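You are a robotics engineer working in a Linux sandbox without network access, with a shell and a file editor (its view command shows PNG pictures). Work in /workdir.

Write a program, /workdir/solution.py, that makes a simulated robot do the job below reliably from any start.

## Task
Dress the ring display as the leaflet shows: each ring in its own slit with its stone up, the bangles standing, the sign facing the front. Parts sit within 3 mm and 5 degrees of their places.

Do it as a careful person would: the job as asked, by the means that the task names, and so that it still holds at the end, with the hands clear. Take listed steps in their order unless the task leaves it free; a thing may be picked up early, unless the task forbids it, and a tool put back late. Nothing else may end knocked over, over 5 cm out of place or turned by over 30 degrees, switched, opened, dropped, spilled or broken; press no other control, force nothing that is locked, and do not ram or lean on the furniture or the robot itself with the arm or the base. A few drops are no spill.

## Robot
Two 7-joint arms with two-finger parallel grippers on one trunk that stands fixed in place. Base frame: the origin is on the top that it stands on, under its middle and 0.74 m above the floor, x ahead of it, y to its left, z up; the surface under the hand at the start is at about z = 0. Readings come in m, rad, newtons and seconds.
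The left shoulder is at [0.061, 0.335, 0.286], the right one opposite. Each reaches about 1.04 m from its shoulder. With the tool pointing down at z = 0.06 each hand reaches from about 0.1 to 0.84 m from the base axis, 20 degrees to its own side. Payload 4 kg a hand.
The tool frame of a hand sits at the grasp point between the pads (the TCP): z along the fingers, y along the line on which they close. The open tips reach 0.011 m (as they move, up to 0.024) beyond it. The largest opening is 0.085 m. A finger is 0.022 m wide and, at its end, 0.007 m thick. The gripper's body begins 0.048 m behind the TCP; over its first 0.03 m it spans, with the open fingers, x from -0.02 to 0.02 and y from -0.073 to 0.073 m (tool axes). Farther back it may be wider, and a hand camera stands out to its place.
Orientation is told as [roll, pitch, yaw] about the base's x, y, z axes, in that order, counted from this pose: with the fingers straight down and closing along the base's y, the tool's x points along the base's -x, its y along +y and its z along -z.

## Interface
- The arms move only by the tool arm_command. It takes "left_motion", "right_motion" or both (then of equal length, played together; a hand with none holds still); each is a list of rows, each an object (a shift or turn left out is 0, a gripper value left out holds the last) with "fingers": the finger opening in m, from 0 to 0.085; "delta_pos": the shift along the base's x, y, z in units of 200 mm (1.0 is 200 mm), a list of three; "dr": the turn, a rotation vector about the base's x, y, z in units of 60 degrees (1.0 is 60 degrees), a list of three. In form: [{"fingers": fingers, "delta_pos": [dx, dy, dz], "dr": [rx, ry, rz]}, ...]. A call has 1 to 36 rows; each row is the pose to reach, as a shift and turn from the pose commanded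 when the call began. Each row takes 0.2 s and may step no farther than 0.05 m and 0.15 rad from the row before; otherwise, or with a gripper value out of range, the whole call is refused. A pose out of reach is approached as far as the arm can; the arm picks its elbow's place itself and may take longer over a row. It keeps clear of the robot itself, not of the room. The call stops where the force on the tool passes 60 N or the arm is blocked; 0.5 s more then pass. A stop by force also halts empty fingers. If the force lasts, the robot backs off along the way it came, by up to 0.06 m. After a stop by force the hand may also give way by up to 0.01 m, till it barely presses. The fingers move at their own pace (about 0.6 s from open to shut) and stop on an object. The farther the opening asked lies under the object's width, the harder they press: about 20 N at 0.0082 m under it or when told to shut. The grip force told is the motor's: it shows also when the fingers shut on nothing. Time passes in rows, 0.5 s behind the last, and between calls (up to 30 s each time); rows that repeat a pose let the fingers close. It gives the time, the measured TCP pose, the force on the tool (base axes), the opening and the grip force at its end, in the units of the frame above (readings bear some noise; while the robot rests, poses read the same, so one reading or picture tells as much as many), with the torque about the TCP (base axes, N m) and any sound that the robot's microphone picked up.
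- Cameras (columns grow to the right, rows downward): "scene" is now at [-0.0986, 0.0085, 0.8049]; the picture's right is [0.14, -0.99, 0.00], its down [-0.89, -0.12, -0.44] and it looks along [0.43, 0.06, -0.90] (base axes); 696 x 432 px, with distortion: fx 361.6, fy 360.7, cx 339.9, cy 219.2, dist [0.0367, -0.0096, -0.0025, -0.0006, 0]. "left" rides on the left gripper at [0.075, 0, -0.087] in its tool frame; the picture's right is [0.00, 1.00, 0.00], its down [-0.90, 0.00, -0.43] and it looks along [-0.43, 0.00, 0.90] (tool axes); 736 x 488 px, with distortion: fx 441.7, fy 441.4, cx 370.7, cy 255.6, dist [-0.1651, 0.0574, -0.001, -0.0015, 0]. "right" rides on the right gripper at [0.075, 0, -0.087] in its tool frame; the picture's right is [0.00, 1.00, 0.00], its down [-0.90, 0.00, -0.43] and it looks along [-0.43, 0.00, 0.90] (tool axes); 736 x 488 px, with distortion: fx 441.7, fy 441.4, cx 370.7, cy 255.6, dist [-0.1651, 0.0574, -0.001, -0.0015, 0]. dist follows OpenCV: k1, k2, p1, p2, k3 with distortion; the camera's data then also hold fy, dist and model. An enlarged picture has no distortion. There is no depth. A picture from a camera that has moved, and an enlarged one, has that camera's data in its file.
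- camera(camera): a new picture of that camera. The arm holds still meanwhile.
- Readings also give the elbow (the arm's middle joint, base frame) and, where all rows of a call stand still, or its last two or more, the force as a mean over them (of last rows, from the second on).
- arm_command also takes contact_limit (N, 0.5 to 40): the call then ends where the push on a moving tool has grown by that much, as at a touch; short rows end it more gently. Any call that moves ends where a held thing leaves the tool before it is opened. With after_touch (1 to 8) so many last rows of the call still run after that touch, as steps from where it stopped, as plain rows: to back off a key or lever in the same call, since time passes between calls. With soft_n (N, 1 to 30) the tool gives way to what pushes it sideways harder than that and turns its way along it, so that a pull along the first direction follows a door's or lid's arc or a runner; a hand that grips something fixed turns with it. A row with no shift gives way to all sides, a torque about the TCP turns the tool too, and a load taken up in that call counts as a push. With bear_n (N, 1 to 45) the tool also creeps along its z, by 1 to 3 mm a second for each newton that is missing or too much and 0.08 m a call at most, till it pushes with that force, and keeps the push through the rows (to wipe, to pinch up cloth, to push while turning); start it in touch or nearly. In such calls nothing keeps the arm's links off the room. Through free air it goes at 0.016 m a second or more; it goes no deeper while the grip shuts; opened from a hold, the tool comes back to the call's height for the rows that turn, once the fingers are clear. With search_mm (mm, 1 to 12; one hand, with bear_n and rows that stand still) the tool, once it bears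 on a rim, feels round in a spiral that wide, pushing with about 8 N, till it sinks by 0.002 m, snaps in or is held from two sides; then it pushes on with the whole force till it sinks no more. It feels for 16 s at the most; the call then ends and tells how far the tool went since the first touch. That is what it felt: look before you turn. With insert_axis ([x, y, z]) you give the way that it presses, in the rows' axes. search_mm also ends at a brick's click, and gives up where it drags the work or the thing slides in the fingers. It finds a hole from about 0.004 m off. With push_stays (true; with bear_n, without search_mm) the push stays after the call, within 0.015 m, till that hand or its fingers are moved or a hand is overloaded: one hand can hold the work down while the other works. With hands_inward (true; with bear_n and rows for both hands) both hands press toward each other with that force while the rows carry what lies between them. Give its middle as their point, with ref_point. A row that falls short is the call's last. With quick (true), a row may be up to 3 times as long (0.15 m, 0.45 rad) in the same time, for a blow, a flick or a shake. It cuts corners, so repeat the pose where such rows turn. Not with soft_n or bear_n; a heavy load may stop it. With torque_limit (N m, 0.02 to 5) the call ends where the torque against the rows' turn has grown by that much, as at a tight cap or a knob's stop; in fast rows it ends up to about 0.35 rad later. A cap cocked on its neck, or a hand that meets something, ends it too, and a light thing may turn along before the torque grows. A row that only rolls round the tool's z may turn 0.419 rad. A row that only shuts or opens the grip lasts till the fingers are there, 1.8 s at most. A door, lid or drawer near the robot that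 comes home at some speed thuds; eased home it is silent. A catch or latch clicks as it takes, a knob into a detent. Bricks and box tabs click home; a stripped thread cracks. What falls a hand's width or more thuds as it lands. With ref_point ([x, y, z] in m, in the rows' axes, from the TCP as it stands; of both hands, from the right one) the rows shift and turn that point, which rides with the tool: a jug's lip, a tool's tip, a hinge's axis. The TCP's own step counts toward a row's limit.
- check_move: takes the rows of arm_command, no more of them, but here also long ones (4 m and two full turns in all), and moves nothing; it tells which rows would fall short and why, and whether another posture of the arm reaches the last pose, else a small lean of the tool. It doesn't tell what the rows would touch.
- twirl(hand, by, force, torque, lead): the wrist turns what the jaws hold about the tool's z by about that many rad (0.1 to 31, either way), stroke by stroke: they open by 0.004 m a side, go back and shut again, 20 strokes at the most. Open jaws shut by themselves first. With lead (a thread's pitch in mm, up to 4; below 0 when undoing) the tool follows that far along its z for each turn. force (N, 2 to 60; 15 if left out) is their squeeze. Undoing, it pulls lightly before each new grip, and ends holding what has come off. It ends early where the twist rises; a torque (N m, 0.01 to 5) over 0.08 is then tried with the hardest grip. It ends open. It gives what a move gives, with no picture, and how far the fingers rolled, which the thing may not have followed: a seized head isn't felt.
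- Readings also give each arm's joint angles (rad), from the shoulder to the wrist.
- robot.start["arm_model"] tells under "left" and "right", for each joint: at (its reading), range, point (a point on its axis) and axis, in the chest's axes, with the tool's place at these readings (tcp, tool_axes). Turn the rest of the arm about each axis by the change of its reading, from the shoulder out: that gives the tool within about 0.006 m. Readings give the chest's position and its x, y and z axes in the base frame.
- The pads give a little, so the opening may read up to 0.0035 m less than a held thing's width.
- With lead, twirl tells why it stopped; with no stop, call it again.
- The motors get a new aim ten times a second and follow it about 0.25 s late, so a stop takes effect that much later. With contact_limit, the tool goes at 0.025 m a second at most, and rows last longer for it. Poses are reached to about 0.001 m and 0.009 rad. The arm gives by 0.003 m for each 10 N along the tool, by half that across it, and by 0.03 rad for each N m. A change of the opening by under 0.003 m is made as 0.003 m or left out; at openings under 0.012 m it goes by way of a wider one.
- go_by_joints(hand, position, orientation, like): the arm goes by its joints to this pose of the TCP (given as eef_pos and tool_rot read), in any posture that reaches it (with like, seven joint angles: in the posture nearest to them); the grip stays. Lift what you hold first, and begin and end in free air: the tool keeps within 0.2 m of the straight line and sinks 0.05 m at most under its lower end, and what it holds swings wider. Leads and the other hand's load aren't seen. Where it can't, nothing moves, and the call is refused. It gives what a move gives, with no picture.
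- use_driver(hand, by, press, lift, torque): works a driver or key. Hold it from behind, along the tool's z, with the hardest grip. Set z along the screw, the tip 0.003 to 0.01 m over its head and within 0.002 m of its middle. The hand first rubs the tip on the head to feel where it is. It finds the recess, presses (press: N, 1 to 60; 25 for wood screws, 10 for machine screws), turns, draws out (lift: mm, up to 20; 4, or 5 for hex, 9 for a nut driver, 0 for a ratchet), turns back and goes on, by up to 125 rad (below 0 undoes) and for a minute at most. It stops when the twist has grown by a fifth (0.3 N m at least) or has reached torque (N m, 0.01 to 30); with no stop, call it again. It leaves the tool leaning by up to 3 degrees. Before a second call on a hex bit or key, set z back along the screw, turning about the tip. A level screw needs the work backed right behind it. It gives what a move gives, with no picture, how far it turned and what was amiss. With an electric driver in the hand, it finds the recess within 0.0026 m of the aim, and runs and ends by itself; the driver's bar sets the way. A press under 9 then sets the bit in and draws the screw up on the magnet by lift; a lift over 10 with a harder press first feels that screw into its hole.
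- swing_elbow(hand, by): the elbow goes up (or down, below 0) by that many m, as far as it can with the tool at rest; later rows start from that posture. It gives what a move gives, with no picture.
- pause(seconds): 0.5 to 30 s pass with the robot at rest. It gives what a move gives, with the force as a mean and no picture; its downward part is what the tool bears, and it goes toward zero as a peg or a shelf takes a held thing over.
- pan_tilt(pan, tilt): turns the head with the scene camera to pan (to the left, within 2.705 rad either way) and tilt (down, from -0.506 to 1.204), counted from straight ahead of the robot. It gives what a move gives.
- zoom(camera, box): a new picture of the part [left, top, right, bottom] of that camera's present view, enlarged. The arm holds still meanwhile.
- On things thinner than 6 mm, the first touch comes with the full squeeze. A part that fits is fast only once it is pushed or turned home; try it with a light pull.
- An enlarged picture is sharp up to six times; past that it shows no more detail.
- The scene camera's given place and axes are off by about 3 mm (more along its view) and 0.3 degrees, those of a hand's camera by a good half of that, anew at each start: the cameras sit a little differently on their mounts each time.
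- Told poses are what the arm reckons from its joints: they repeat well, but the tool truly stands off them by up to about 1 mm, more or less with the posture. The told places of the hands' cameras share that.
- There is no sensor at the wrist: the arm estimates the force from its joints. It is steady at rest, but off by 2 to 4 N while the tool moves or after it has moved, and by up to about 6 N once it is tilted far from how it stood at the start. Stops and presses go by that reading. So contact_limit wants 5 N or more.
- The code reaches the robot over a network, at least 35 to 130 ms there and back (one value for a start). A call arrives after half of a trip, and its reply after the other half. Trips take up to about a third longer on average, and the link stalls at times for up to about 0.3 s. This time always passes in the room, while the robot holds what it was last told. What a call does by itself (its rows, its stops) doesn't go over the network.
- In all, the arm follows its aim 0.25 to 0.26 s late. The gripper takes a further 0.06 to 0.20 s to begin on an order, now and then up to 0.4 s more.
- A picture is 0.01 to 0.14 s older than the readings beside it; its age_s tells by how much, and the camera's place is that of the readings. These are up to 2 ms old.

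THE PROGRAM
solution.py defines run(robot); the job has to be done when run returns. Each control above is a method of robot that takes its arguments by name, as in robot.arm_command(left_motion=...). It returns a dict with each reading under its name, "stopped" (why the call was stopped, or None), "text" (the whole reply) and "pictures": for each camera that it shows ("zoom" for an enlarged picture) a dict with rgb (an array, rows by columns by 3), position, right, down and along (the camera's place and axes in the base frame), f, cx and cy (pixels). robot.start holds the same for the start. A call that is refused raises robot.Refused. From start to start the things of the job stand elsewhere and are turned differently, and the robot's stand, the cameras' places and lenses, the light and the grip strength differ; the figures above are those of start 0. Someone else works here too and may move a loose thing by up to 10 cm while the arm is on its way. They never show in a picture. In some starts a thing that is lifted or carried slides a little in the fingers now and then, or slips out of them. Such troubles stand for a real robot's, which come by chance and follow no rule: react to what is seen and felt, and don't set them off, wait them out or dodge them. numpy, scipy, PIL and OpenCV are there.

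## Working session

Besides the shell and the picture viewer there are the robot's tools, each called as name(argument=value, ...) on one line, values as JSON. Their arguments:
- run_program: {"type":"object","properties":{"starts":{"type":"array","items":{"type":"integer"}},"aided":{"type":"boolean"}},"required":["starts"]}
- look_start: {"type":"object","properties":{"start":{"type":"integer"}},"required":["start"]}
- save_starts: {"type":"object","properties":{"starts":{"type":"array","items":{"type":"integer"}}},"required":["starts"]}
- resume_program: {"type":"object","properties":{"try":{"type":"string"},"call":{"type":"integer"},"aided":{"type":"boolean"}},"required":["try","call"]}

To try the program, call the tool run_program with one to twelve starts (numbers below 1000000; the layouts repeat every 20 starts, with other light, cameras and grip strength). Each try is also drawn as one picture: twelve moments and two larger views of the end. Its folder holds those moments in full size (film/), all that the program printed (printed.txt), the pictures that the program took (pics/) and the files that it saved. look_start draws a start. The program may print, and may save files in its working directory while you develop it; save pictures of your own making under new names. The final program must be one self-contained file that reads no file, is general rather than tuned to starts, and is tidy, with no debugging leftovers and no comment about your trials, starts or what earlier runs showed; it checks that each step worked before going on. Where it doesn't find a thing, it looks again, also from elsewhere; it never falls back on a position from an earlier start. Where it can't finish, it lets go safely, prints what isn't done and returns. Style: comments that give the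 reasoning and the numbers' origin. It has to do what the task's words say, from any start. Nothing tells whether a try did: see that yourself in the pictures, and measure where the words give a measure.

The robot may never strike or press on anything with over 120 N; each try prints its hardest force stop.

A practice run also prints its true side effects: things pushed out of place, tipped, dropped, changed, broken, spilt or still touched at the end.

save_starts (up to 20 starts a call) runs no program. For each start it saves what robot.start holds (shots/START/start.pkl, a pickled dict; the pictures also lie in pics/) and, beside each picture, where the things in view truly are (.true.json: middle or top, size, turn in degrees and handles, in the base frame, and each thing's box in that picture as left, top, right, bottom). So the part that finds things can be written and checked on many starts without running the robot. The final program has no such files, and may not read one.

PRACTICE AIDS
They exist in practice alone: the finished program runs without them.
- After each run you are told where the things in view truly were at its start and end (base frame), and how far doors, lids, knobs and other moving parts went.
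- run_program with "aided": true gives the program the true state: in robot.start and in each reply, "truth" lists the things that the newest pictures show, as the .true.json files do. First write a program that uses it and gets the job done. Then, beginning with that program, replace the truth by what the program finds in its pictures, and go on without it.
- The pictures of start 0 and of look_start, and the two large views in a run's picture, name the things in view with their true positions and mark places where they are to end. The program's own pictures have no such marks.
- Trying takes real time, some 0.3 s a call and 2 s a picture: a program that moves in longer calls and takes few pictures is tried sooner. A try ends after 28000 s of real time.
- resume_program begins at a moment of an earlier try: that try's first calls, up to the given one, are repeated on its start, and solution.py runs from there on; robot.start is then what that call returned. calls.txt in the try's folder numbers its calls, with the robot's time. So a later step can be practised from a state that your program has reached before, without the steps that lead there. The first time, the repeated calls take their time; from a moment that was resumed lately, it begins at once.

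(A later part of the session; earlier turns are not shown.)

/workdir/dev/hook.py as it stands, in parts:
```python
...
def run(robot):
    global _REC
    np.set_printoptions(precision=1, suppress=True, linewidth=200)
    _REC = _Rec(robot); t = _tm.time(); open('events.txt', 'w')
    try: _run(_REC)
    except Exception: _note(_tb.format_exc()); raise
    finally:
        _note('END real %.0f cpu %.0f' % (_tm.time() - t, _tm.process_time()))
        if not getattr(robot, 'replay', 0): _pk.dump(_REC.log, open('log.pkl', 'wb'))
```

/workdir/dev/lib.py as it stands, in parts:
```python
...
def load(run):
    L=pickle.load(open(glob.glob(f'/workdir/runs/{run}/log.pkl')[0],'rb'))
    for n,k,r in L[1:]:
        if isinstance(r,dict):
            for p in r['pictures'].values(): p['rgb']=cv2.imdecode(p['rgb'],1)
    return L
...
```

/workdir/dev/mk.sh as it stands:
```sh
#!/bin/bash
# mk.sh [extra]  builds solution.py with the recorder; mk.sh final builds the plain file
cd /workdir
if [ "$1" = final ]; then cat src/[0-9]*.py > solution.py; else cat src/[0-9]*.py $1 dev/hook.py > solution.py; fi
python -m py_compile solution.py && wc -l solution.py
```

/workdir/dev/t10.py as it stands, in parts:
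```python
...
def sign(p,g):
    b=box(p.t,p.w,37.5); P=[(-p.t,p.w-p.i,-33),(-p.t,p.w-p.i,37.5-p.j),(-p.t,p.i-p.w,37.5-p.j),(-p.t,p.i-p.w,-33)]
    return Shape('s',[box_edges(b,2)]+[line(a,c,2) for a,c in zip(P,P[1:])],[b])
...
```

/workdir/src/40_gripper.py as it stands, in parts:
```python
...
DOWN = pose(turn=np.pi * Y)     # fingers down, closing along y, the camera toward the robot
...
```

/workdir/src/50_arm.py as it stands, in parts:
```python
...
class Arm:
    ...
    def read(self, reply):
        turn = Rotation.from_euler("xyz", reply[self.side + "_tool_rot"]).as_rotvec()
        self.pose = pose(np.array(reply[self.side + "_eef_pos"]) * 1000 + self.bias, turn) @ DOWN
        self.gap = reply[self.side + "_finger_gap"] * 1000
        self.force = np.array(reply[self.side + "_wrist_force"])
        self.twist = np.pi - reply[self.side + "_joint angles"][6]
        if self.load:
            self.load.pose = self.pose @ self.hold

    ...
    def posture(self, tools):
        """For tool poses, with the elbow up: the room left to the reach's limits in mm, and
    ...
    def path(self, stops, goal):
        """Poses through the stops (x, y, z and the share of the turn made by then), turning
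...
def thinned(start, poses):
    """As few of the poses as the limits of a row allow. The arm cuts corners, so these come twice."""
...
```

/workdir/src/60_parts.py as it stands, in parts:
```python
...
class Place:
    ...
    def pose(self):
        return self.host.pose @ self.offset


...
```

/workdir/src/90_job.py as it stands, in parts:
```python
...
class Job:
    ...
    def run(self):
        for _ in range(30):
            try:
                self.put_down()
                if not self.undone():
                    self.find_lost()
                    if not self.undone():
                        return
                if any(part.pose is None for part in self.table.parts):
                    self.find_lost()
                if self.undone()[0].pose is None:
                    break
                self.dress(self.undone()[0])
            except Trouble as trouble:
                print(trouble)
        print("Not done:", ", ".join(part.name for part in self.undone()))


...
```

```bash
cd /workdir && cat dev/lib.py dev/t15.py dev/t18.py; ls; ls runs dev
```

```text
import glob,pickle,time,sys,json,types
import numpy as np
SRC=''.join(open(f).read() for f in sorted(glob.glob('/workdir/src/[0-9]*.py')))
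exec(compile(SRC,'src','exec'),globals())
np.set_printoptions(precision=2,suppress=True,linewidth=180)
def draw(view,items,s=2,crop=None,blur=1,others=(),size=None):
    im=view.rgb[...,::-1].copy(); im[view.usable==0]=im[view.usable==0]//2+np.uint8([40,0,0])
    allu=[]
    marks=[]
    for shape,T in items:
        sg=Sighting(view,shape,T[None],others); sup=sg.measure(T[None],blur)[0][0]
        P,_=shape.outline(apply(inv(T),view.eye[None])[None]); u=view.project(apply(T,P[0])); allu.append(u)
        marks+=[(a,b) for a,b,c in zip(u,sup,sg.seen[0]) if c]
    x0=y0=0
    if crop:
        u=np.vstack(allu); c=(u.min(0)+u.max(0))/2; h=max((u.max(0)-u.min(0)).max()/2+crop,10); x0,y0=c-h; s=(size or 480)/(2*h)
        im=cv2.warpAffine(im,np.array([[s,0,(.5-x0)*s-.5],[0,s,(.5-y0)*s-.5]]),(size or 480,)*2,flags=cv2.INTER_CUBIC)
    else: im=cv2.resize(im,None,fx=s,fy=s,interpolation=cv2.INTER_CUBIC)
    for a,b in marks:
        cv2.circle(im,tuple(int(x) for x in ((a-(x0,y0)+.5)*s-.5)*16),20,(0,int(255*min(1,b*1.5)),int(255*min(1,2*(1-b)))),-1,16,4)
    return im
def mont(ims,cols,out='/workdir/v/a.png',labels=None):
    ims=list(ims); h=max(i.shape[0] for i in ims); w=max(i.shape[1] for i in ims)
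    ims=[cv2.copyMakeBorder(i,0,h-i.shape[0],0,w-i.shape[1],0) for i in ims]
    for i,l in zip(ims,labels or []): cv2.putText(i,str(l),(3,14),0,.5,(0,255,255),1)
    while len(ims)%cols: ims.append(ims[0]*0)
    cv2.imwrite(out,np.vstack([np.hstack(ims[i:i+cols]) for i in range(0,len(ims),cols)]))
def show(T): return np.r_[T[:3,3],rotvec(T)/DEG]
def load(run):
    L=pickle.load(open(glob.glob(f'/workdir/runs/{run}/log.pkl')[0],'rb'))
    for n,k,r in L[1:]:
        if isinstance(r,dict):
            for p in r['pictures'].values(): p['rgb']=cv2.imdecode(p['rgb'],1)
    return L
def hand_views(L,fingers=False):
    rb=types.SimpleNamespace(start=L[0][2]); A={k:Arm(rb,k) for k in ('left','right')}; out=[]; N={}; done=set()
    for k,a in A.items():
        n=a.mount.copy(); n[:3,3]=(75,0,-87.4); N[k]=(n,(a.pose@a.mount-a.pose@n)[:3,3])
    for i,(n,k,r) in enumerate(L):
        if n in('arm_command','pause') and isinstance(r,dict):
            for a in A.values(): a.read(r)
        if n=='camera' and k['camera']!='scene':
            a=A[k['camera']]; p=r['pictures'][a.side]
            if L[i-1][0]!='pause': a.pose=nudged(told_camera(p),-N[a.side][1])@inv(N[a.side][0])
            if a.side not in done and a.gap>80 and a.calibrate(p): done.add(a.side)
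            v=a.view(p,fingers); v.tool=a.pose; v.gap=a.gap; v.i=i; v.truth=r.get('truth'); v.side=a.side; out.append(v)
    return out
def old_views(run='004_start0',fingers=False):
    C=np.load('/workdir/dev/cam4.npy'); C=pose(C[:3]*1000,C[3:]); out=[]
    for p in pickle.load(open(f'/workdir/runs/{run}/log.pkl','rb')):
        v=View.of(p,nudged(told_camera(p),(1.33,-.3,-.05))@C); T=pose(p['tcp']*1000); T[:3,:3]=p['R']; v.tool=T; v.gap=p['gap']*1000; v.truth=p.get('truth')
        if not fingers:
            for b in finger_boxes(v.gap): v.blank(apply(T,corners(b)),2)
        out.append(v)
    return out
SH={24:(0,-100,0),25:(0,0,0),29:(-50,-100,0),31:(0,50,0),34:(0,0,0),38:(0,0,0)}
def mosaic(s,grain=.7):
    L=load(f'010_start{s}'); Zs=[r['pictures']['zoom'] for n,k,r in L if n=='zoom']
    return overhead([View.of(z) for z in Zs[1:]],(50,-650,550,520),20,grain),View.of(Zs[0]),View.of([r['pictures']['scene'] for n,k,r in L if n=='camera'][0] if 0 else [r['pictures']['scene'] for n,k,r in L if n=='camera' and k['camera']=='scene'][0])
Ob=lambda shape,T:types.SimpleNamespace(shape=shape,pose=T)
def plane(view,T,lo,hi,s,grid):
    a,b=np.meshgrid(np.arange(lo[0],hi[0],s),np.arange(hi[1],lo[1],-s))
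    u=view.project(apply(T,np.stack([a,b,0*a],-1).reshape(-1,3))).reshape(a.shape+(2,)).astype(np.float32)
    im=cv2.remap(view.rgb,u,None,cv2.INTER_CUBIC)[...,::-1].copy()
    for x in np.arange(np.ceil(lo[0]/grid)*grid,hi[0],grid): c=int(round((x-lo[0])/s)); im[::6,min(c,im.shape[1]-1)]=(0,255,0); cv2.putText(im,'%.0f'%x,(c,10),0,.35,(0,0,255))
    for x in np.arange(np.ceil(lo[1]/grid)*grid,hi[1],grid): c=int(round((hi[1]-x)/s)); im[min(c,im.shape[0]-1),::6]=(0,255,0); cv2.putText(im,'%.0f'%x,(0,c),0,.35,(0,0,255))
    return im
def tune(make,p0,groups,blurs=(3,1.8,1,1),sig=3.,others=None):
    """groups: [views, pose, shift slack, turn slack]; joint GN over params and poses; make(p,g)->Shape"""
    names=list(p0); p=np.array([p0[k] for k in names],float); G=[list(g) for g in groups]; T0=[g[1].copy() for g in G]; n=len(p)
    for blur in blurs:
        for it in range(4):
            N=n+6*len(G); H=np.zeros((N,N)); b=np.zeros(N); H[:n,:n]+=np.eye(n)/sig**2; q=[]
            for gi,g in enumerate(G):
                mk=lambda p:make(types.SimpleNamespace(**dict(zip(names,p))),g); sh=mk(p); alt=[mk(p+1e-4*np.eye(n)[j]) for j in range(n)]; T=g[1]
                ix=np.r_[np.arange(n),n+6*gi+np.arange(6)]; sl=np.r_[np.broadcast_to(g[2],3),np.broadcast_to(g[3],3)]
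                d=inv(T0[gi])@T; H[ix[n:],ix[n:]]+=1/sl**2; b[ix[n:]]-=np.r_[d[:3,3],rotvec(d)]/sl**2
                for v in g[0]:
                    sg=Sighting(v,sh,T[None],others(g) if others else ()); s,w,J=[x[0] for x in sg.measure(T[None],blur)]; e=apply(inv(T),v.eye[None])[None]; P=sh.outline(e)[0][0]
                    Jp=np.stack([((a.outline(e)[0][0]-P)/1e-4*J[:,:3]).sum(1) if len(a.points)==len(P) else 0*s for a in alt],1); J=np.hstack([Jp,J]); W=s*4/blur**2
                    H[np.ix_(ix,ix)]+=J.T@(J*W[:,None]); b[ix]+=J.T@(W*w); q.append(s.sum()/max(sg.seen.sum(),1))
            st=np.linalg.solve(H,b); p+=st[:n]
            for gi,g in enumerate(G): g[1]=g[1]@pose(st[n+6*gi:][:3],st[n+6*gi:][3:6])
    sd=np.sqrt(np.diag(inv(H)))
    print(' '.join('%s=%.2f(%.2f)'%(k,x,e) for k,x,e in zip(names,p,sd)),'| q %.2f'%np.mean(q))
    return types.SimpleNamespace(**dict(zip(names,p))),[g[1] for g in G]
from lib import *
def fake(s):
    L=load(f'010_start{s}'); Zs=[r for n,k,r in L if n=='zoom']; sc=[r for n,k,r in L if n=='camera' and k['camera']=='scene'][0]; q=Zs[1:]+Zs[:1]
    return types.SimpleNamespace(pan_tilt=lambda **k:0,camera=lambda **k:sc,zoom=lambda **k:q.pop(0))
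w=Table.weigh; log={}
def weigh(self,part,*a):
    r=w(self,part,*a); log.setdefault(part,[]).append((r[0],r[1].pose)); return r
Table.weigh=weigh
for s in map(int,sys.argv[1:]) if sys.argv[1:] else SH:
    t=time.time(); T=Table(fake(s)); T.survey(); tr=json.load(open(f'/workdir/shots/{s%20}/pics/000_scene.true.json'))['things']
    print(s,show(T.stand.pose),T.white,'t %.1f'%(time.time()-t)); R=[]
    for p in T.parts:
        if p.pose is None: R.append(p.name+' LOST'); continue
        key={'frame':'frame','pad':'ring pad','block':'block','sign':'sign'}.get(p.name,p.name.split()[0]+' ')
        c=apply(p.pose,p.shape.bounds.mean(0)[None])[0]; b=min([x for x in tr if key in x['name'] and(key!='red ' or x['name'][:3]=='red')] or [dict(centre=c/1000,tilt=-1)],key=lambda x:norm(np.array(x['centre'])*1000-c))
        ev=max(e for e,P in log[p] if norm(P[:3,3]-p.pose[:3,3])<8); alt=max([e for e,P in log[p] if all(norm(P[:3,3]-q.pose[:3,3])>8 for q in T.parts if q.pose is not None and (q is p or q.name==p.name))]+[-1])
        R.append('%s %s tilt %.0f/%d ev %.2f/%.2f'%(p.name,(c-np.array(b['centre'])*1000).round().astype(int),angle_between(p.pose[:3,2],Z)/DEG,b['tilt'],ev,alt))
    print('   ','; '.join(R))
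    for p in T.parts:
        if p.pose is None:
            for e,P in log[p]: print('%.2f'%e,show(P),T.vacant(p,P))
            print([x for x in tr if 'pad' in x['name']])
from lib import *
# planner on the true layouts
def world(s):
    st=pickle.load(open(f'/workdir/shots/{s}/start.pkl','rb')); tr=json.load(open(f'/workdir/shots/{s}/pics/000_scene.true.json'))['things']
    J=Job(types.SimpleNamespace(start=st)); return J,tr
def fake(s):
    L=load(f'010_start{s}'); Zs=[r for n,k,r in L if n=='zoom']; sc=[r for n,k,r in L if n=='camera' and k['camera']=='scene'][0]; q=Zs[1:]+Zs[:1]
    return types.SimpleNamespace(start=L[0][2],pan_tilt=lambda **k:0,camera=lambda **k:sc,zoom=lambda **k:q.pop(0))
eul=lambda T:np.r_[T[:3,3],Rotation.from_matrix(T[:3,:3]).as_euler('xyz',True)].round().astype(int)
for s in map(int,sys.argv[1:]):
    J=Job(fake(s)); J.table.survey(); print(s)
    for p in J.table.parts:
        for it in range(2):
            t=time.time(); pl=J.planner.plan(p,[p.place]) or J.planner.plan(p,J.planner.refuges(p),False)
            if pl is None: print('  ',p.name,'NONE'); break
            f=pl.handed_by or pl
            print('  ',p.name,f.arm.side,f.grip.width,f.grip.cost,eul(f.start@f.grip.tool@DOWN),eul(f.goal@f.grip.tool@DOWN),'%.1fs'%(time.time()-t),'' if pl.place is p.place else 'REFUGE')
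            if pl.handed_by: print('      ->',pl.arm.side,pl.grip.width,eul(pl.start@pl.grip.tool@DOWN),eul(pl.goal@pl.grip.tool@DOWN))
            p.pose=pl.place.pose
            for a in J.arms: a.parked=a is not pl.arm
            if pl.place is p.place: break
__pycache__
dev
pics
runs
shots
solution.py
src
start0
v
dev:
base.py
cam4.npy
collect1.py
g1.py
g2.py
g3.py
g4.py
g5.py
geo.py
hook.py
lib.py
lm.py
mk.sh
mont.py
t1.py
t10.py
t11.py
t12.py
t13.py
t14.py
t15.py
t16.py
t17.py
t18.py
t2.py
t3.py
t4.py
t5.py
t6.py
t7.py
t8.py
t9.py

runs:
002_start1
003_start0
004_start0
005_start0
006_start20
007_start0
008_start0
009_start24
010_start24
010_start25
010_start29
010_start31
010_start34
010_start38
```

```bash
cd /workdir; python -c "
import json
t=json.load(open('shots/0/pics/000_scene.true.json'))
print(t.keys())
for x in t['things']: print(x)
"; dev/mk.sh
```

```text
dict_keys(['time_s', 'things'])
{'name': 'empty ring frame', 'centre': [0.266, 0.194, 0.019], 'size': [0.045, 0.098, 0.019], 'yaw': -92.0, 'tilt': 0, 'foot_top_z': [0.009, 0.028], 'box': [269, 196, 298, 238]}
{'name': 'slotted ring pad', 'centre': [0.413, 0.147, 0.017], 'size': [0.039, 0.092, 0.018], 'yaw': -36.0, 'tilt': 12, 'foot_top_z': [0.0, 0.035], 'box': [296, 154, 332, 184]}
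{'name': 'empty ring frame', 'centre': [0.19, 0.286, 0.019], 'size': [0.045, 0.098, 0.019], 'yaw': -49.0, 'tilt': 0, 'foot_top_z': [0.009, 0.028], 'box': [220, 218, 257, 263]}
{'name': 'slotted ring pad', 'centre': [0.378, 0.318, 0.018], 'size': [0.039, 0.092, 0.018], 'yaw': -4.0, 'tilt': 0, 'foot_top_z': [0.009, 0.027], 'box': [225, 161, 265, 183]}
{'name': 'white pearl cocktail ring', 'centre': [0.219, -0.25, 0.03], 'size': [0.021, 0.01, 0.029], 'yaw': -90.0, 'tilt': 1, 'foot_top_z': [0.015, 0.045], 'box': [467, 254, 476, 259]}
{'name': 'pink cocktail ring', 'centre': [0.191, -0.185, 0.029], 'size': [0.021, 0.012, 0.027], 'yaw': -90.0, 'tilt': 1, 'foot_top_z': [0.015, 0.043], 'box': [437, 261, 447, 267]}
{'name': 'red cocktail ring', 'centre': [0.275, -0.25, 0.029], 'size': [0.021, 0.012, 0.027], 'yaw': -90.0, 'tilt': 1, 'foot_top_z': [0.015, 0.043], 'box': [466, 230, 476, 237]}
{'name': 'orange cocktail ring', 'centre': [0.247, -0.185, 0.029], 'size': [0.021, 0.012, 0.027], 'yaw': -90.0, 'tilt': 1, 'foot_top_z': [0.015, 0.043], 'box': [438, 238, 447, 245]}
{'name': 'blue cocktail ring', 'centre': [0.191, -0.25, 0.029], 'size': [0.021, 0.012, 0.027], 'yaw': -90.0, 'tilt': 1, 'foot_top_z': [0.015, 0.043], 'box': [467, 265, 476, 271]}
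{'name': 'green cocktail ring', 'centre': [0.275, -0.185, 0.029], 'size': [0.021, 0.012, 0.027], 'yaw': -90.0, 'tilt': 1, 'foot_top_z': [0.015, 0.043], 'box': [438, 227, 447, 234]}
{'name': 'purple cocktail ring', 'centre': [0.247, -0.25, 0.029], 'size': [0.021, 0.012, 0.027], 'yaw': -90.0, 'tilt': 1, 'foot_top_z': [0.015, 0.043], 'box': [466, 241, 476, 248]}
{'name': 'black cocktail ring', 'centre': [0.219, -0.185, 0.029], 'size': [0.021, 0.012, 0.027], 'yaw': -90.0, 'tilt': 1, 'foot_top_z': [0.015, 0.043], 'box': [438, 249, 447, 256]}
{'name': 'slotted bangle block', 'centre': [0.39, -0.321, 0.022], 'size': [0.058, 0.07, 0.026], 'yaw': -134.0, 'tilt': 0, 'foot_top_z': [0.009, 0.035], 'box': [479, 180, 520, 215]}
{'name': 'round gold display bangle', 'centre': [0.369, -0.205, 0.045], 'size': [0.062, 0.006, 0.062], 'yaw': -90.0, 'tilt': 0, 'foot_top_z': [0.014, 0.076], 'box': [440, 187, 468, 201]}
{'name': 'round silver display bangle', 'centre': [0.331, -0.205, 0.045], 'size': [0.062, 0.006, 0.062], 'yaw': -90.0, 'tilt': 0, 'foot_top_z': [0.014, 0.076], 'box': [440, 201, 468, 214]}
{'name': 'new season sign', 'centre': [0.385, 0.04, 0.047], 'size': [0.07, 0.003, 0.075], 'yaw': -90.0, 'tilt': 3, 'foot_top_z': [0.01, 0.085], 'box': [339, 165, 369, 186]}
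1658 solution.py
```

run_program(starts=[0], aided=true)

```text
start 0: the program ran to its end; ended at 113 s after 541 calls; force stops 0; side effects: none; picture: runs/011_start0/film.png
truly, at the start (base frame, m): empty ring frame middle [0.266, 0.194, 0.019], turned -92.0 degrees; slotted ring pad middle [0.413, 0.147, 0.017], turned -36.0 degrees; empty ring frame middle [0.19, 0.286, 0.019], turned -49.0 degrees; slotted ring pad middle [0.378, 0.318, 0.018], turned -4.0 degrees; white pearl cocktail ring middle [0.219, -0.25, 0.03], turned -90.0 degrees; pink cocktail ring middle [0.191, -0.185, 0.029], turned -90.0 degrees; red cocktail ring middle [0.275, -0.25, 0.029], turned -90.0 degrees; orange cocktail ring middle [0.247, -0.185, 0.029], turned -90.0 degrees; blue cocktail ring middle [0.191, -0.25, 0.029], turned -90.0 degrees; green cocktail ring middle [0.275, -0.185, 0.029], turned -90.0 degrees; purple cocktail ring middle [0.247, -0.25, 0.029], turned -90.0 degrees; black cocktail ring middle [0.219, -0.185, 0.029], turned -90.0 degrees; slotted bangle block middle [0.39, -0.321, 0.022], turned -134.0 degrees; round gold display bangle middle [0.369, -0.205, 0.045], turned -90.0 degrees; round silver display bangle middle [0.331, -0.205, 0.045], turned -90.0 degrees; new season sign middle [0.385, 0.04, 0.047], turned -90.0 degrees
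truly, at the end (base frame, m): empty ring frame middle [0.266, 0.194, 0.019], turned -92.0 degrees; slotted ring pad middle [0.413, 0.147, 0.017], turned -36.0 degrees; empty ring frame middle [0.19, 0.286, 0.019], turned -49.0 degrees; slotted ring pad middle [0.378, 0.318, 0.018], turned -4.0 degrees; white pearl cocktail ring middle [0.219, -0.25, 0.03], turned -90.0 degrees; pink cocktail ring middle [0.191, -0.185, 0.029], turned -90.0 degrees; red cocktail ring middle [0.275, -0.25, 0.029], turned -90.0 degrees; orange cocktail ring middle [0.247, -0.185, 0.029], turned -90.0 degrees; blue cocktail ring middle [0.191, -0.25, 0.029], turned -90.0 degrees; green cocktail ring middle [0.275, -0.185, 0.029], turned -90.0 degrees; purple cocktail ring middle [0.247, -0.25, 0.029], turned -90.0 degrees; black cocktail ring middle [0.219, -0.185, 0.029], turned -90.0 degrees; slotted bangle block middle [0.39, -0.321, 0.022], turned -134.0 degrees; round gold display bangle middle [0.369, -0.205, 0.045], turned -90.0 degrees; round silver display bangle middle [0.331, -0.205, 0.045], turned -90.0 degrees; new season sign middle [0.385, 0.04, 0.047], turned -90.0 degrees
no way for the right arm
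no way for the right arm
no way for the right arm
no way for the right arm
no way for the right arm
no way for the right arm
no way for the right arm
no way for the right arm
no way for the right arm
no way for the right arm
no way for the right arm
no way for the right arm
no way for the right arm
no way for the right arm
no way for the right arm
no way for the right arm
no way for the right arm
no way for the right arm
no way for the right arm
no way for the right arm
no way for the right arm
no way for the right arm
no way for the right arm
no way for the right arm
no way for the right arm
no way for the right arm
no way for the right arm
no way for the right arm
no way for the right arm
no way for the right arm
Not done: frame, frame, pad, pad, orange ring, red ring, pink ring, pearl ring, black ring, purple ring, green ring, blue ring, block, gold bangle, silver bangle, sign
```

```bash
cd /workdir && head -30 runs/011_start0/events.txt | cut -c1-600; tail -3 runs/011_start0/events.txt
```

```text
   3    6.1   check: right hand would fall short: row 10, 11, 12, 13, 14, 15, 16, 17, 18, 19, 20, 21, 22, 23, 24, 25, 26, 27 (row 10: joint 6, 7 at its end (1 is at the shoulder); short by 0.007 m and 0.07 rad; another posture of the arm reaches the last pose)
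   4    6.1   check: right hand would fall short: row 12, 13, 14, 15, 16, 17, 18, 19, 20, 21, 22, 23, 24, 25, 26, 27, 28, 29 (row 12: joint 6, 7 at its end (1 is at the shoulder); short by 0.009 m and 0.087 rad; another posture of the arm reaches the last pose)
   5    6.1   check: right hand would fall short: row 12, 13, 14, 15, 16, 17, 18, 19, 20, 21, 22, 23, 24, 25, 26, 27, 28, 29 (row 12: joint 6, 7 at its end (1 is at the shoulder); short by 0.012 m and 0.122 rad; another posture of the arm reaches the last pose)
   6    6.1   check: right hand would fall short: row 12, 13, 14, 15, 16, 17, 18, 19, 20, 21, 22, 23, 24, 25, 26, 27, 28, 29, 30 (row 12: joint 6, 7 at its end (1 is at the shoulder); short by 0.003 m and 0.035 rad; another posture of the arm reaches the last pose)
   7    6.1   check: right hand would fall short: row 18, 19, 20, 21, 22, 23, 24, 25, 26, 27, 28, 29, 30, 31, 32, 33, 34, 35, 36 (row 18: joint 6, 7 at its end (1 is at the shoulder); short by 0.005 m and 0.087 rad; another posture of the arm reaches the last pose)
   8    6.1   check: right hand would fall short: row 12, 13, 14, 15, 16, 17, 18, 19, 20, 21, 22, 23, 24, 25, 26, 27, 28, 29, 30 (row 12: joint 6, 7 at its end (1 is at the shoulder); short by 0.009 m and 0.087 rad; another posture of the arm reaches the last pose)
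   9    6.1   check: right hand would fall short: row 19, 20, 21, 22, 23, 24, 25, 26, 27, 28, 29, 30, 31, 32, 33, 34, 35, 36 (row 19: joint 6, 7 at its end (1 is at the shoulder); short by 0.01 m and 0.227 rad; another posture of the arm reaches the last pose)
  10    6.1   check: right hand would fall short: row 19, 20, 21, 22, 23, 24, 25, 26, 27, 28, 29, 30, 31, 32, 33, 34, 35, 36 (row 19: joint 6, 7 at its end (1 is at the shoulder); short by 0.01 m and 0.244 rad; another posture of the arm reaches the last pose)
  11    6.1   check: right hand would fall short: row 12, 13, 14, 15, 16, 17, 18, 19, 20, 21, 22, 23, 24, 25, 26, 27, 28, 29, 30, 31 (row 12: joint 6, 7 at its end (1 is at the shoulder); short by 0.005 m and 0.052 rad; another posture of the arm reaches the last pose)
  12    6.1   check: right hand would fall short: row 19, 20, 21, 22, 23, 24, 25, 26, 27, 28, 29, 30, 31, 32, 33, 34, 35, 36 (row 19: joint 6, 7 at its end (1 is at the shoulder); short by 0.007 m and 0.227 rad; another posture of the arm reaches the last pose)
  13    6.1   check: right hand would fall short: row 19, 20, 21, 22, 23, 24, 25, 26, 27, 28, 29, 30, 31, 32, 33, 34, 35, 36 (row 19: joint 6, 7 at its end (1 is at the shoulder); short by 0.006 m and 0.244 rad; another posture of the arm reaches the last pose)
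  14    6.1   check: right hand would fall short: row 12, 13, 14, 15, 16, 17, 18, 19, 20, 21, 22, 23, 24, 25, 26, 27, 28, 29, 30, 31, 32, 33, 34 (row 12: joint 6, 7 at its end (1 is at the shoulder); short by 0.012 m and 0.122 rad; another posture of the arm reaches the last pose)
  15    6.1   check: right hand would fall short: row 19, 20, 21, 22, 23, 24, 25, 26, 27, 28, 29, 30, 31, 32, 33, 34, 35, 36 (row 19: joint 6, 7 at its end (1 is at the shoulder); short by 0.003 m and 0.122 rad; another posture of the arm reaches the last pose)
  16    6.1   check: right hand would fall short: row 17, 18, 19, 20, 21, 22, 23, 24, 25, 26, 27, 28, 29, 30, 31, 32, 33, 34, 35, 36 (row 17: joint 6, 7 at its end (1 is at the shoulder); short by 0.002 m and 0.07 rad; another posture of the arm reaches the last pose)
  17    6.1   check: right hand would fall short: row 6, 7, 8, 9, 10, 11, 12, 13, 14, 15, 16, 17, 18, 19, 20, 21, 22, 23, 24, 25, 26, 27, 28, 29, 30, 31, 32, 33, 34, 35, 36 (row 6: joint 6 at its end (1 is at the shoulder); short by 0.017 m and 0.035 rad; another posture of the ar
  18    6.1   check: right hand would fall short: row 4, 5, 6, 7, 8, 9, 10, 11, 12, 13, 14, 15, 16, 17, 18, 19, 20, 21, 22, 23, 24, 25, 26, 27, 28, 29, 30, 31, 32, 33, 34, 35, 36 (row 4: joint 6 at its end (1 is at the shoulder); short by 0.029 m and 0.0 rad; another posture of th
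  31   11.7 SURVEY (272.4 1.0 24.1|0.0 0.0 -0.1) frame (194.8 287.3 17.5|1.7 -0.0 41.2); frame (270.3 194.5 18.3|0.6 -0.2 177.6); pad (382.1 318.5 17.8|0.2 -0.5 86.1); pad (417.1 147.6 16.6|9.5 6.6 55.5); orange ring (252.3 -183.4 25.8|-1.1 -2.7 2.6); red ring (278.6 -248.8 25.1|-0.7 1.7 -1.3); pink ring (195.5 -182.6 25.2|-1.8 -2.9 0.1); pearl ring (223.9 -248.8 25.7|-1.1 -3.8 0.2); black ring (222.7 -183.2 25.0|1.2 2.7 -0.3); purple ring (250.8 -248.8 25.2|-0.4 1.6 -0.1); green ring (278.9 -183.6 25.2|-0.7 1.5 -0.4); blue ring (196.1 -248.9 25.7|-1.1 -4.0 2.9); block (394.2 -320.2 20.6|-0.1 
  31   11.7 MOVE frame (194.8 287.3 17.5|1.7 -0.0 41.2) right w45 c0.0 tool (195.2 286.8 38.6|-1.7 0.0 -138.8) -> (258.5 84.1 49.7|0.0 0.0 179.9) 
  33   28.7   check: right hand would fall short: row 21, 22, 23, 24, 25, 26, 27 (row 21: joint 6, 7 at its end (1 is at the shoulder); short by 0.018 m and 0.105 rad; another posture of the arm reaches the last pose)
  34   28.7   check: right hand would fall short: row 21, 22, 23, 24, 25, 26, 27, 28, 29 (row 21: joint 6, 7 at its end (1 is at the shoulder); short by 0.02 m and 0.105 rad; another posture of the arm reaches the last pose)
  35   28.7   check: right hand would fall short: row 21, 22, 23, 24, 25, 26, 27, 28, 29 (row 21: joint 6, 7 at its end (1 is at the shoulder); short by 0.021 m and 0.122 rad; another posture of the arm reaches the last pose)
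  36   28.7   check: right hand would fall short: row 20, 21, 22, 23, 24, 25, 26, 27, 28, 29, 30 (row 20: joint 6, 7 at its end (1 is at the shoulder); short by 0.004 m and 0.017 rad; another posture of the arm reaches the last pose)
  37   28.7   check: right hand would fall short: row 17, 18, 19, 20, 21, 22, 23, 24, 25, 26, 27, 28, 29, 30, 31, 32, 33, 34, 35, 36 (row 17: joint 3, 7 at its end (1 is at the shoulder); short by 0.011 m and 0.105 rad; another posture of the arm reaches the last pose)
  38   28.7   check: right hand would fall short: row 20, 21, 22, 23, 24, 25, 26, 27, 28, 29, 30 (row 20: joint 6, 7 at its end (1 is at the shoulder); short by 0.008 m and 0.052 rad; another posture of the arm reaches the last pose)
  39   28.7   check: right hand would fall short: row 16, 17, 18, 19, 20, 21, 22, 23, 24, 25, 26, 27, 28, 29, 30, 31, 32, 33, 34, 35, 36 (row 16: joint 3, 7 at its end (1 is at the shoulder); short by 0.01 m and 0.105 rad; another posture of the arm reaches the last pose)
  40   28.7   check: right hand would fall short: row 16, 17, 18, 19, 20, 21, 22, 23, 24, 25, 26, 27, 28, 29, 30, 31, 32, 33, 34, 35, 36 (row 16: joint 3, 7 at its end (1 is at the shoulder); short by 0.01 m and 0.105 rad; another posture of the arm reaches the last pose)
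  41   28.7   check: right hand would fall short: row 20, 21, 22, 23, 24, 25, 26, 27, 28, 29, 30, 31 (row 20: joint 6, 7 at its end (1 is at the shoulder); short by 0.016 m and 0.105 rad; another posture of the arm reaches the last pose)
  42   28.7   check: right hand would fall short: row 16, 17, 18, 19, 20, 21, 22, 23, 24, 25, 26, 27, 28, 29, 30, 31, 32, 33, 34, 35, 36 (row 16: joint 3, 7 at its end (1 is at the shoulder); short by 0.009 m and 0.105 rad; another posture of the arm reaches the last pose)
  43   28.7   check: right hand would fall short: row 16, 17, 18, 19, 20, 21, 22, 23, 24, 25, 26, 27, 28, 29, 30, 31, 32, 33, 34, 35, 36 (row 16: joint 3, 7 at its end (1 is at the shoulder); short by 0.009 m and 0.105 rad; another posture of the arm reaches the last pose)
  44   28.7   check: right hand would fall short: row 19, 20, 21, 22, 23, 24, 25, 26, 27, 28, 29, 30, 31, 32 (row 19: joint 6, 7 at its end (1 is at the shoulder); short by 0.009 m and 0.07 rad; another posture of the arm reaches the last pose)
 541  110.5   check: right hand would fall short: row 15, 16, 17, 18, 19, 20, 21, 22, 23, 24, 25, 26, 27, 28, 29, 30, 31, 32, 33, 34, 35, 36 (row 15: joint 3, 7 at its end (1 is at the shoulder); short by 0.008 m and 0.227 rad; another posture of the arm reaches the last pose)
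 541  110.5 TROUBLE no way for the right arm
 541  110.5 END real 243 cpu 27
```

```bash
cd /workdir/dev && cat > t19.py <<'E'
from lib import *
L=load('011_start0')
m=L[0][2]['arm_model']
for s in m:
    print(s)
    for k,v in m[s].items():
        if isinstance(v,list) and isinstance(v[0],dict):
            for j in v: print('  ',j)
        else: print(k,v)
eul=lambda T:np.r_[T[:3,3],Rotation.from_matrix(T[:3,:3]).as_euler('xyz',True)].round().astype(int)
for i,(n,k,r) in enumerate(L):
    if n in('start','arm_command'):
        print(i,list(k), [(s,r[s+'_eef_pos'],r[s+'_tool_rot'],r[s+'_joint angles'],r[s+'_elbow']) for s in('left','right')])
k=L[3][1]['right_motion']
for r in k: print(np.array(r['delta_pos'])*200,np.array(r['dr'])*60)
E
python t19.py
```

```text
Traceback (most recent call last):
  File "/workdir/dev/t19.py", line 2, in <module>
    L=load('011_start0')
  File "/workdir/dev/lib.py", line 30, in load
    L=pickle.load(open(glob.glob(f'/workdir/runs/{run}/log.pkl')[0],'rb'))
                       ~~~~~~~~~~~~~~~~~~~~~~~~~~~~~~~~~~~~~~~~~^^^
IndexError: list index out of range
```

```bash
cd /workdir && ls -la runs/011_start0 runs/010_start24; ls runs/011_start0/pics | head; head -c 1500 runs/011_start0/calls.txt; tail -5 runs/011_start0/printed.txt; df -h /workdir
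```

```text
runs/010_start24:
total 11048
drwxr-xr-x  4 agent agent     4096 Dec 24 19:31 .
drwxr-xr-x 17 agent agent     4096 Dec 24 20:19 ..
-rw-r--r--  1 agent agent     1198 Jan  1  1970 calls.txt
drwxr-xr-x  2 agent agent     4096 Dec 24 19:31 film
-rw-r--r--  1 agent agent  1224526 Jan  1  1970 film.png
-rw-r--r--  1 agent agent 10026987 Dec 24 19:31 log.pkl
drwxr-xr-x  2 agent agent     4096 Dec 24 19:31 pics
-rw-r--r--  1 agent agent      118 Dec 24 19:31 printed.txt
-rw-r--r--  1 agent agent    33155 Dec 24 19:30 solution.py

runs/011_start0:
total 1404
drwxr-xr-x  4 agent agent    4096 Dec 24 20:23 .
drwxr-xr-x 17 agent agent    4096 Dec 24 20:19 ..
-rw-r--r--  1 agent agent   11823 Jan  1  1970 calls.txt
-rw-r--r--  1 agent agent  132948 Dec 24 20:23 events.txt
drwxr-xr-x  2 agent agent    4096 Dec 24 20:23 film
-rw-r--r--  1 agent agent 1177827 Jan  1  1970 film.png
drwxr-xr-x  2 agent agent    4096 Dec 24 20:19 pics
-rw-r--r--  1 agent agent     918 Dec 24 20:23 printed.txt
-rw-r--r--  1 agent agent   85123 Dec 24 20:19 solution.py
000_left.json
000_left.png
000_right.json
000_right.png
000_scene.json
000_scene.png
024_scene.json
024_scene.png
025_zoom.json
025_zoom.png
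1 0.1 s check_move
2 6.1 s arm_command
3 6.2 s check_move
4 6.3 s check_move
5 6.4 s check_move
6 6.5 s check_move
7 6.7 s check_move
8 6.8 s check_move
9 6.9 s check_move
10 7.0 s check_move
11 7.1 s check_move
12 7.2 s check_move
13 7.4 s check_move
14 7.5 s check_move
15 7.6 s check_move
16 7.7 s check_move
17 7.9 s check_move
18 8.0 s check_move
19 8.1 s check_move
20 10.5 s arm_command
21 11.7 s pan_tilt
22 11.8 s camera
23 11.9 s zoom
24 12.1 s zoom
25 12.2 s zoom
26 12.3 s zoom
27 12.4 s zoom
28 12.6 s zoom
29 12.7 s zoom
30 12.8 s zoom
31 14.5 s zoom
32 28.7 s arm_command
33 28.8 s check_move
34 28.9 s check_move
35 29.0 s check_move
36 29.1 s check_move
37 29.2 s check_move
38 29.4 s check_move
39 29.5 s check_move
40 29.6 s check_move
41 29.7 s check_move
42 29.9 s check_move
43 30.0 s check_move
44 30.1 s check_move
45 30.2 s check_move
46 30.4 s check_move
47 30.5 s check_move
48 30.6 s check_move
49 31.5 s arm_command
50 31.6 s check_move
51 31.7 s check_move
52 31.8 s check_move
53 31.9 s check_move
54 32.0 s check_move
55 32.2 s check_move
56 32.3 s check_move
57 32.4 s check_move
58 32.5 s check_move
59 32.7 s check_move
60 33.0 s check_move
61 33.1 s check_move
62 33.3 s check_move
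63 33.4 s check_move
64 33.5 s check_move
65 33.6 s check_move
66 34.5 s arm_command
67 34.6 s check_move
68 34.7 s check_move
69 34.8 s check_move
70 34.9 s check_move
71 35.1 s check_move
72 35.2 s check_move
73 35.3 s check_move
74 35.4 s check_move
75 35.5 s check_move
76 35.7 no way for the right arm
no way for the right arm
no way for the right arm
no way for the right arm
Not done: frame, frame, pad, pad, orange ring, red ring, pink ring, pearl ring, black ring, purple ring, green ring, blue ring, block, gold bangle, silver bangle, sign
Filesystem      Size  Used Avail Use% Mounted on
/dev/vda        252G  1.9G   80G   3% /
```

```bash
cd /workdir/dev && sed -i "s/if not getattr(robot, 'replay', 0): _pk.dump/if 'replay' not in vars(robot): _pk.dump/" hook.py && cat > t19.py <<'E'
from lib import *
st=pickle.load(open('/workdir/shots/0/start.pkl','rb'))
m=st['arm_model']
for s in m:
    print(s)
    if not isinstance(m[s],dict): print(m[s]); continue
    for k,v in m[s].items():
        if isinstance(v,list) and isinstance(v[0],dict):
            for j in v: print('  ',j)
        else: print(k,v)
eul=lambda T:np.r_[T[:3,3],Rotation.from_matrix(T[:3,:3]).as_euler('xyz',True)].round().astype(int)
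J=Job(types.SimpleNamespace(start=st))
for a in J.arms:
    print(a.side,a.twist,a.posture(a.pose[None]))
    g=pose((240,np.sign(a.shoulder[1])*455,450),np.pi*Z)@DOWN
    s,e=a.aim[:3,3],g[:3,3]
    P=a.path(np.array([(*s,0),(*s[:2],450,0),(*e[:2],450,1),(*e,1)]),g)
    P=thinned(a.aim,P)
    for p,r,t in list(zip(P,*a.posture(P)))[::3]: print(eul(p@DOWN),round(r),round(t,2))
E
python t19.py
```

```text
left
at [0.15935, 0.31765, -0.44576, 1.42803, 0.13614, 1.42646, 2.53544]
range [[-3.05433, 3.05433], [-2.19911, 2.19911], [-3.05433, 3.05433], [0.03491, 2.53073], [-3.05433, 3.05433], [-2.04204, 2.04204], [-3.05433, 3.05433]]
point [[0.06, 0.33, -0.1283], [0.0609, 0.3353, 0.0], [0.1267, 0.3312, 0.1999], [0.1881, 0.3155, 0.4006], [0.3543, 0.1929, 0.3715], [0.4404, 0.1331, 0.3563], [0.4402, 0.1329, 0.1888]]
axis [[0.0, 0.0, -1.0], [0.1588, 0.9873, 0.0], [0.3084, -0.0496, 0.95], [0.5476, 0.8259, -0.1346], [0.8138, -0.563, -0.1437], [0.5689, 0.8224, -0.0004], [-0.0001, -0.0004, -1.0]]
slides [False, False, False, False, False, False, False]
tcp [0.4402, 0.1328, 0.0468]
tool_axes [[-1.0, -0.001, 0.0001], [-0.001, 1.0, -0.0004], [-0.0001, -0.0004, -1.0]]
right
at [-0.57386, 0.58922, -1.29521, 1.46817, 0.56514, 1.50447, 2.43037]
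range [[-3.05433, 3.05433], [-2.19911, 2.19911], [-3.05433, 3.05433], [0.03491, 2.53073], [-3.05433, 3.05433], [-2.04204, 2.04204], [-3.05433, 3.05433]]
point [[0.06, -0.33, -0.1283], [0.0571, -0.3345, 0.0], [0.1518, -0.4033, 0.1749], [0.2467, -0.4626, 0.3532], [0.401, -0.3227, 0.343], [0.481, -0.2537, 0.3361], [0.481, -0.2534, 0.1687]]
axis [[0.0, 0.0, 1.0], [0.5429, 0.8398, 0.0], [-0.4667, 0.3017, -0.8314], [-0.524, 0.6629, 0.5348], [-0.7565, -0.6507, 0.0653], [-0.6521, 0.7581, 0.0004], [-0.0005, -0.001, 1.0]]
slides [False, False, False, False, False, False, False]
tcp [0.481, -0.2532, 0.0266]
tool_axes [[-1.0, 0.0008, -0.0005], [0.0008, 1.0, 0.001], [0.0005, 0.001, -1.0]]
left 0.6055926535897931 (array([124.52]), array([0.48]))
[440 133 372   0   0   0] 100 0.48
[440 133 450   0   0   0] 48 0.48
[418 169 450   0   0  20] 55 0.78
[395 206 450   0   0  41] 58 1.07
[372 242 450   0   0  61] 60 1.34
[350 279 450   0   0  82] 60 1.6
[327 315 450   0   0 102] 59 1.83
[304 352 450   0   0 122] 57 2.05
[282 388 450   0   0 143] 55 2.23
[259 425 450   0   0 163] 54 2.4
[240 455 450   0   0 180] 54 2.53
right 0.7105926535897931 (array([137.04]), array([6.1]))
[ 481 -253  354    0    0    0] 112 6.1
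[ 481 -253  450    0    0    0] 49 6.1
[ 463 -268  450    0    0   13] 52 0.08
[ 436 -291  450    0    0   34] 57 0.49
[ 408 -314  450    0    0   54] 59 0.9
[ 381 -337  450    0    0   75] 60 1.33
[ 354 -360  450    0    0   95] 60 1.76
[ 326 -383  450    0    0  115] 59 2.21
[ 299 -405  450    0    0  136] 57 2.68
[ 272 -428  450    0    0  156] 56 3.16
[ 245 -451  450    0    0  177] 54 3.66
```

```bash
cd /workdir && python - <<'E'
import re
s=open('src/50_arm.py').read()
s=s.replace('''        self.twist = np.pi - reply[self.side + "_joint angles"][6]''','''        self.twist = np.pi - np.sign(self.shoulder[1]) * reply[self.side + "_joint angles"][6]''')
open('src/50_arm.py','w').write(s)
s=open('src/90_job.py').read()
s=s.replace("for _ in range(30):","for _ in range(22):")
open('src/90_job.py','w').write(s)
E
dev/mk.sh
```

```text
1658 solution.py
```

run_program(starts=[0], aided=true)

```text
start 0: the program ran to its end; ended at 379 s after 295 calls; force stops 0; side effects: none; picture: runs/012_start0/film.png
truly, at the start (base frame, m): empty ring frame middle [0.266, 0.194, 0.019], turned -92.0 degrees; slotted ring pad middle [0.413, 0.147, 0.017], turned -36.0 degrees; empty ring frame middle [0.19, 0.286, 0.019], turned -49.0 degrees; slotted ring pad middle [0.378, 0.318, 0.018], turned -4.0 degrees; white pearl cocktail ring middle [0.219, -0.25, 0.03], turned -90.0 degrees; pink cocktail ring middle [0.191, -0.185, 0.029], turned -90.0 degrees; red cocktail ring middle [0.275, -0.25, 0.029], turned -90.0 degrees; orange cocktail ring middle [0.247, -0.185, 0.029], turned -90.0 degrees; blue cocktail ring middle [0.191, -0.25, 0.029], turned -90.0 degrees; green cocktail ring middle [0.275, -0.185, 0.029], turned -90.0 degrees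; purple cocktail ring middle [0.247, -0.25, 0.029], turned -90.0 degrees; black cocktail ring middle [0.219, -0.185, 0.029], turned -90.0 degrees; slotted bangle block middle [0.39, -0.321, 0.022], turned -134.0 degrees; round gold display bangle middle [0.369, -0.205, 0.045], turned -90.0 degrees; round silver display bangle middle [0.331, -0.205, 0.045], turned -90.0 degrees; new season sign middle [0.385, 0.04, 0.047], turned -90.0 degrees
truly, at the end (base frame, m): empty ring frame middle [0.254, 0.016, 0.03], turned -90.0 degrees; slotted ring pad middle [0.254, 0.016, 0.033], turned -90.0 degrees; empty ring frame middle [0.254, 0.083, 0.03], turned -90.0 degrees; slotted ring pad middle [0.254, 0.084, 0.033], turned -90.0 degrees; white pearl cocktail ring middle [0.219, -0.25, 0.03], turned -90.0 degrees; pink cocktail ring middle [0.191, -0.185, 0.029], turned -90.0 degrees; red cocktail ring middle [0.275, -0.25, 0.029], turned -90.0 degrees; orange cocktail ring middle [0.247, -0.185, 0.029], turned -90.0 degrees; blue cocktail ring middle [0.191, -0.25, 0.029], turned -90.0 degrees; green cocktail ring middle [0.275, -0.185, 0.029], turned -90.0 degrees; purple cocktail ring middle [0.247, -0.25, 0.029], turned -90.0 degrees; black cocktail ring middle [0.219, -0.185, 0.029], turned -90.0 degrees; slotted bangle block middle [0.39, -0.321, 0.022], turned -134.0 degrees; round gold display bangle middle [0.369, -0.205, 0.045], turned -90.0 degrees; round silver display bangle middle [0.331, -0.205, 0.045], turned -90.0 degrees; new season sign middle [0.385, 0.04, 0.047], turned -90.0 degrees
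the orange ring is not where it was
the orange ring is not where it was
the orange ring is not where it was
no room for the fingers at the orange ring
the orange ring is not where it was
no room for the fingers at the orange ring
the orange ring is not where it was
the orange ring is not where it was
no room for the fingers at the orange ring
the orange ring is not where it was
no room for the fingers at the orange ring
the fingers did not shut on the orange ring as they should
no room for the fingers at the orange ring
no grip on the orange ring
no grip on the orange ring
no grip on the orange ring
no grip on the orange ring
no grip on the orange ring
Not done: orange ring, red ring, pink ring, pearl ring, black ring, purple ring, green ring, blue ring, block, gold bangle, silver bangle, sign
```

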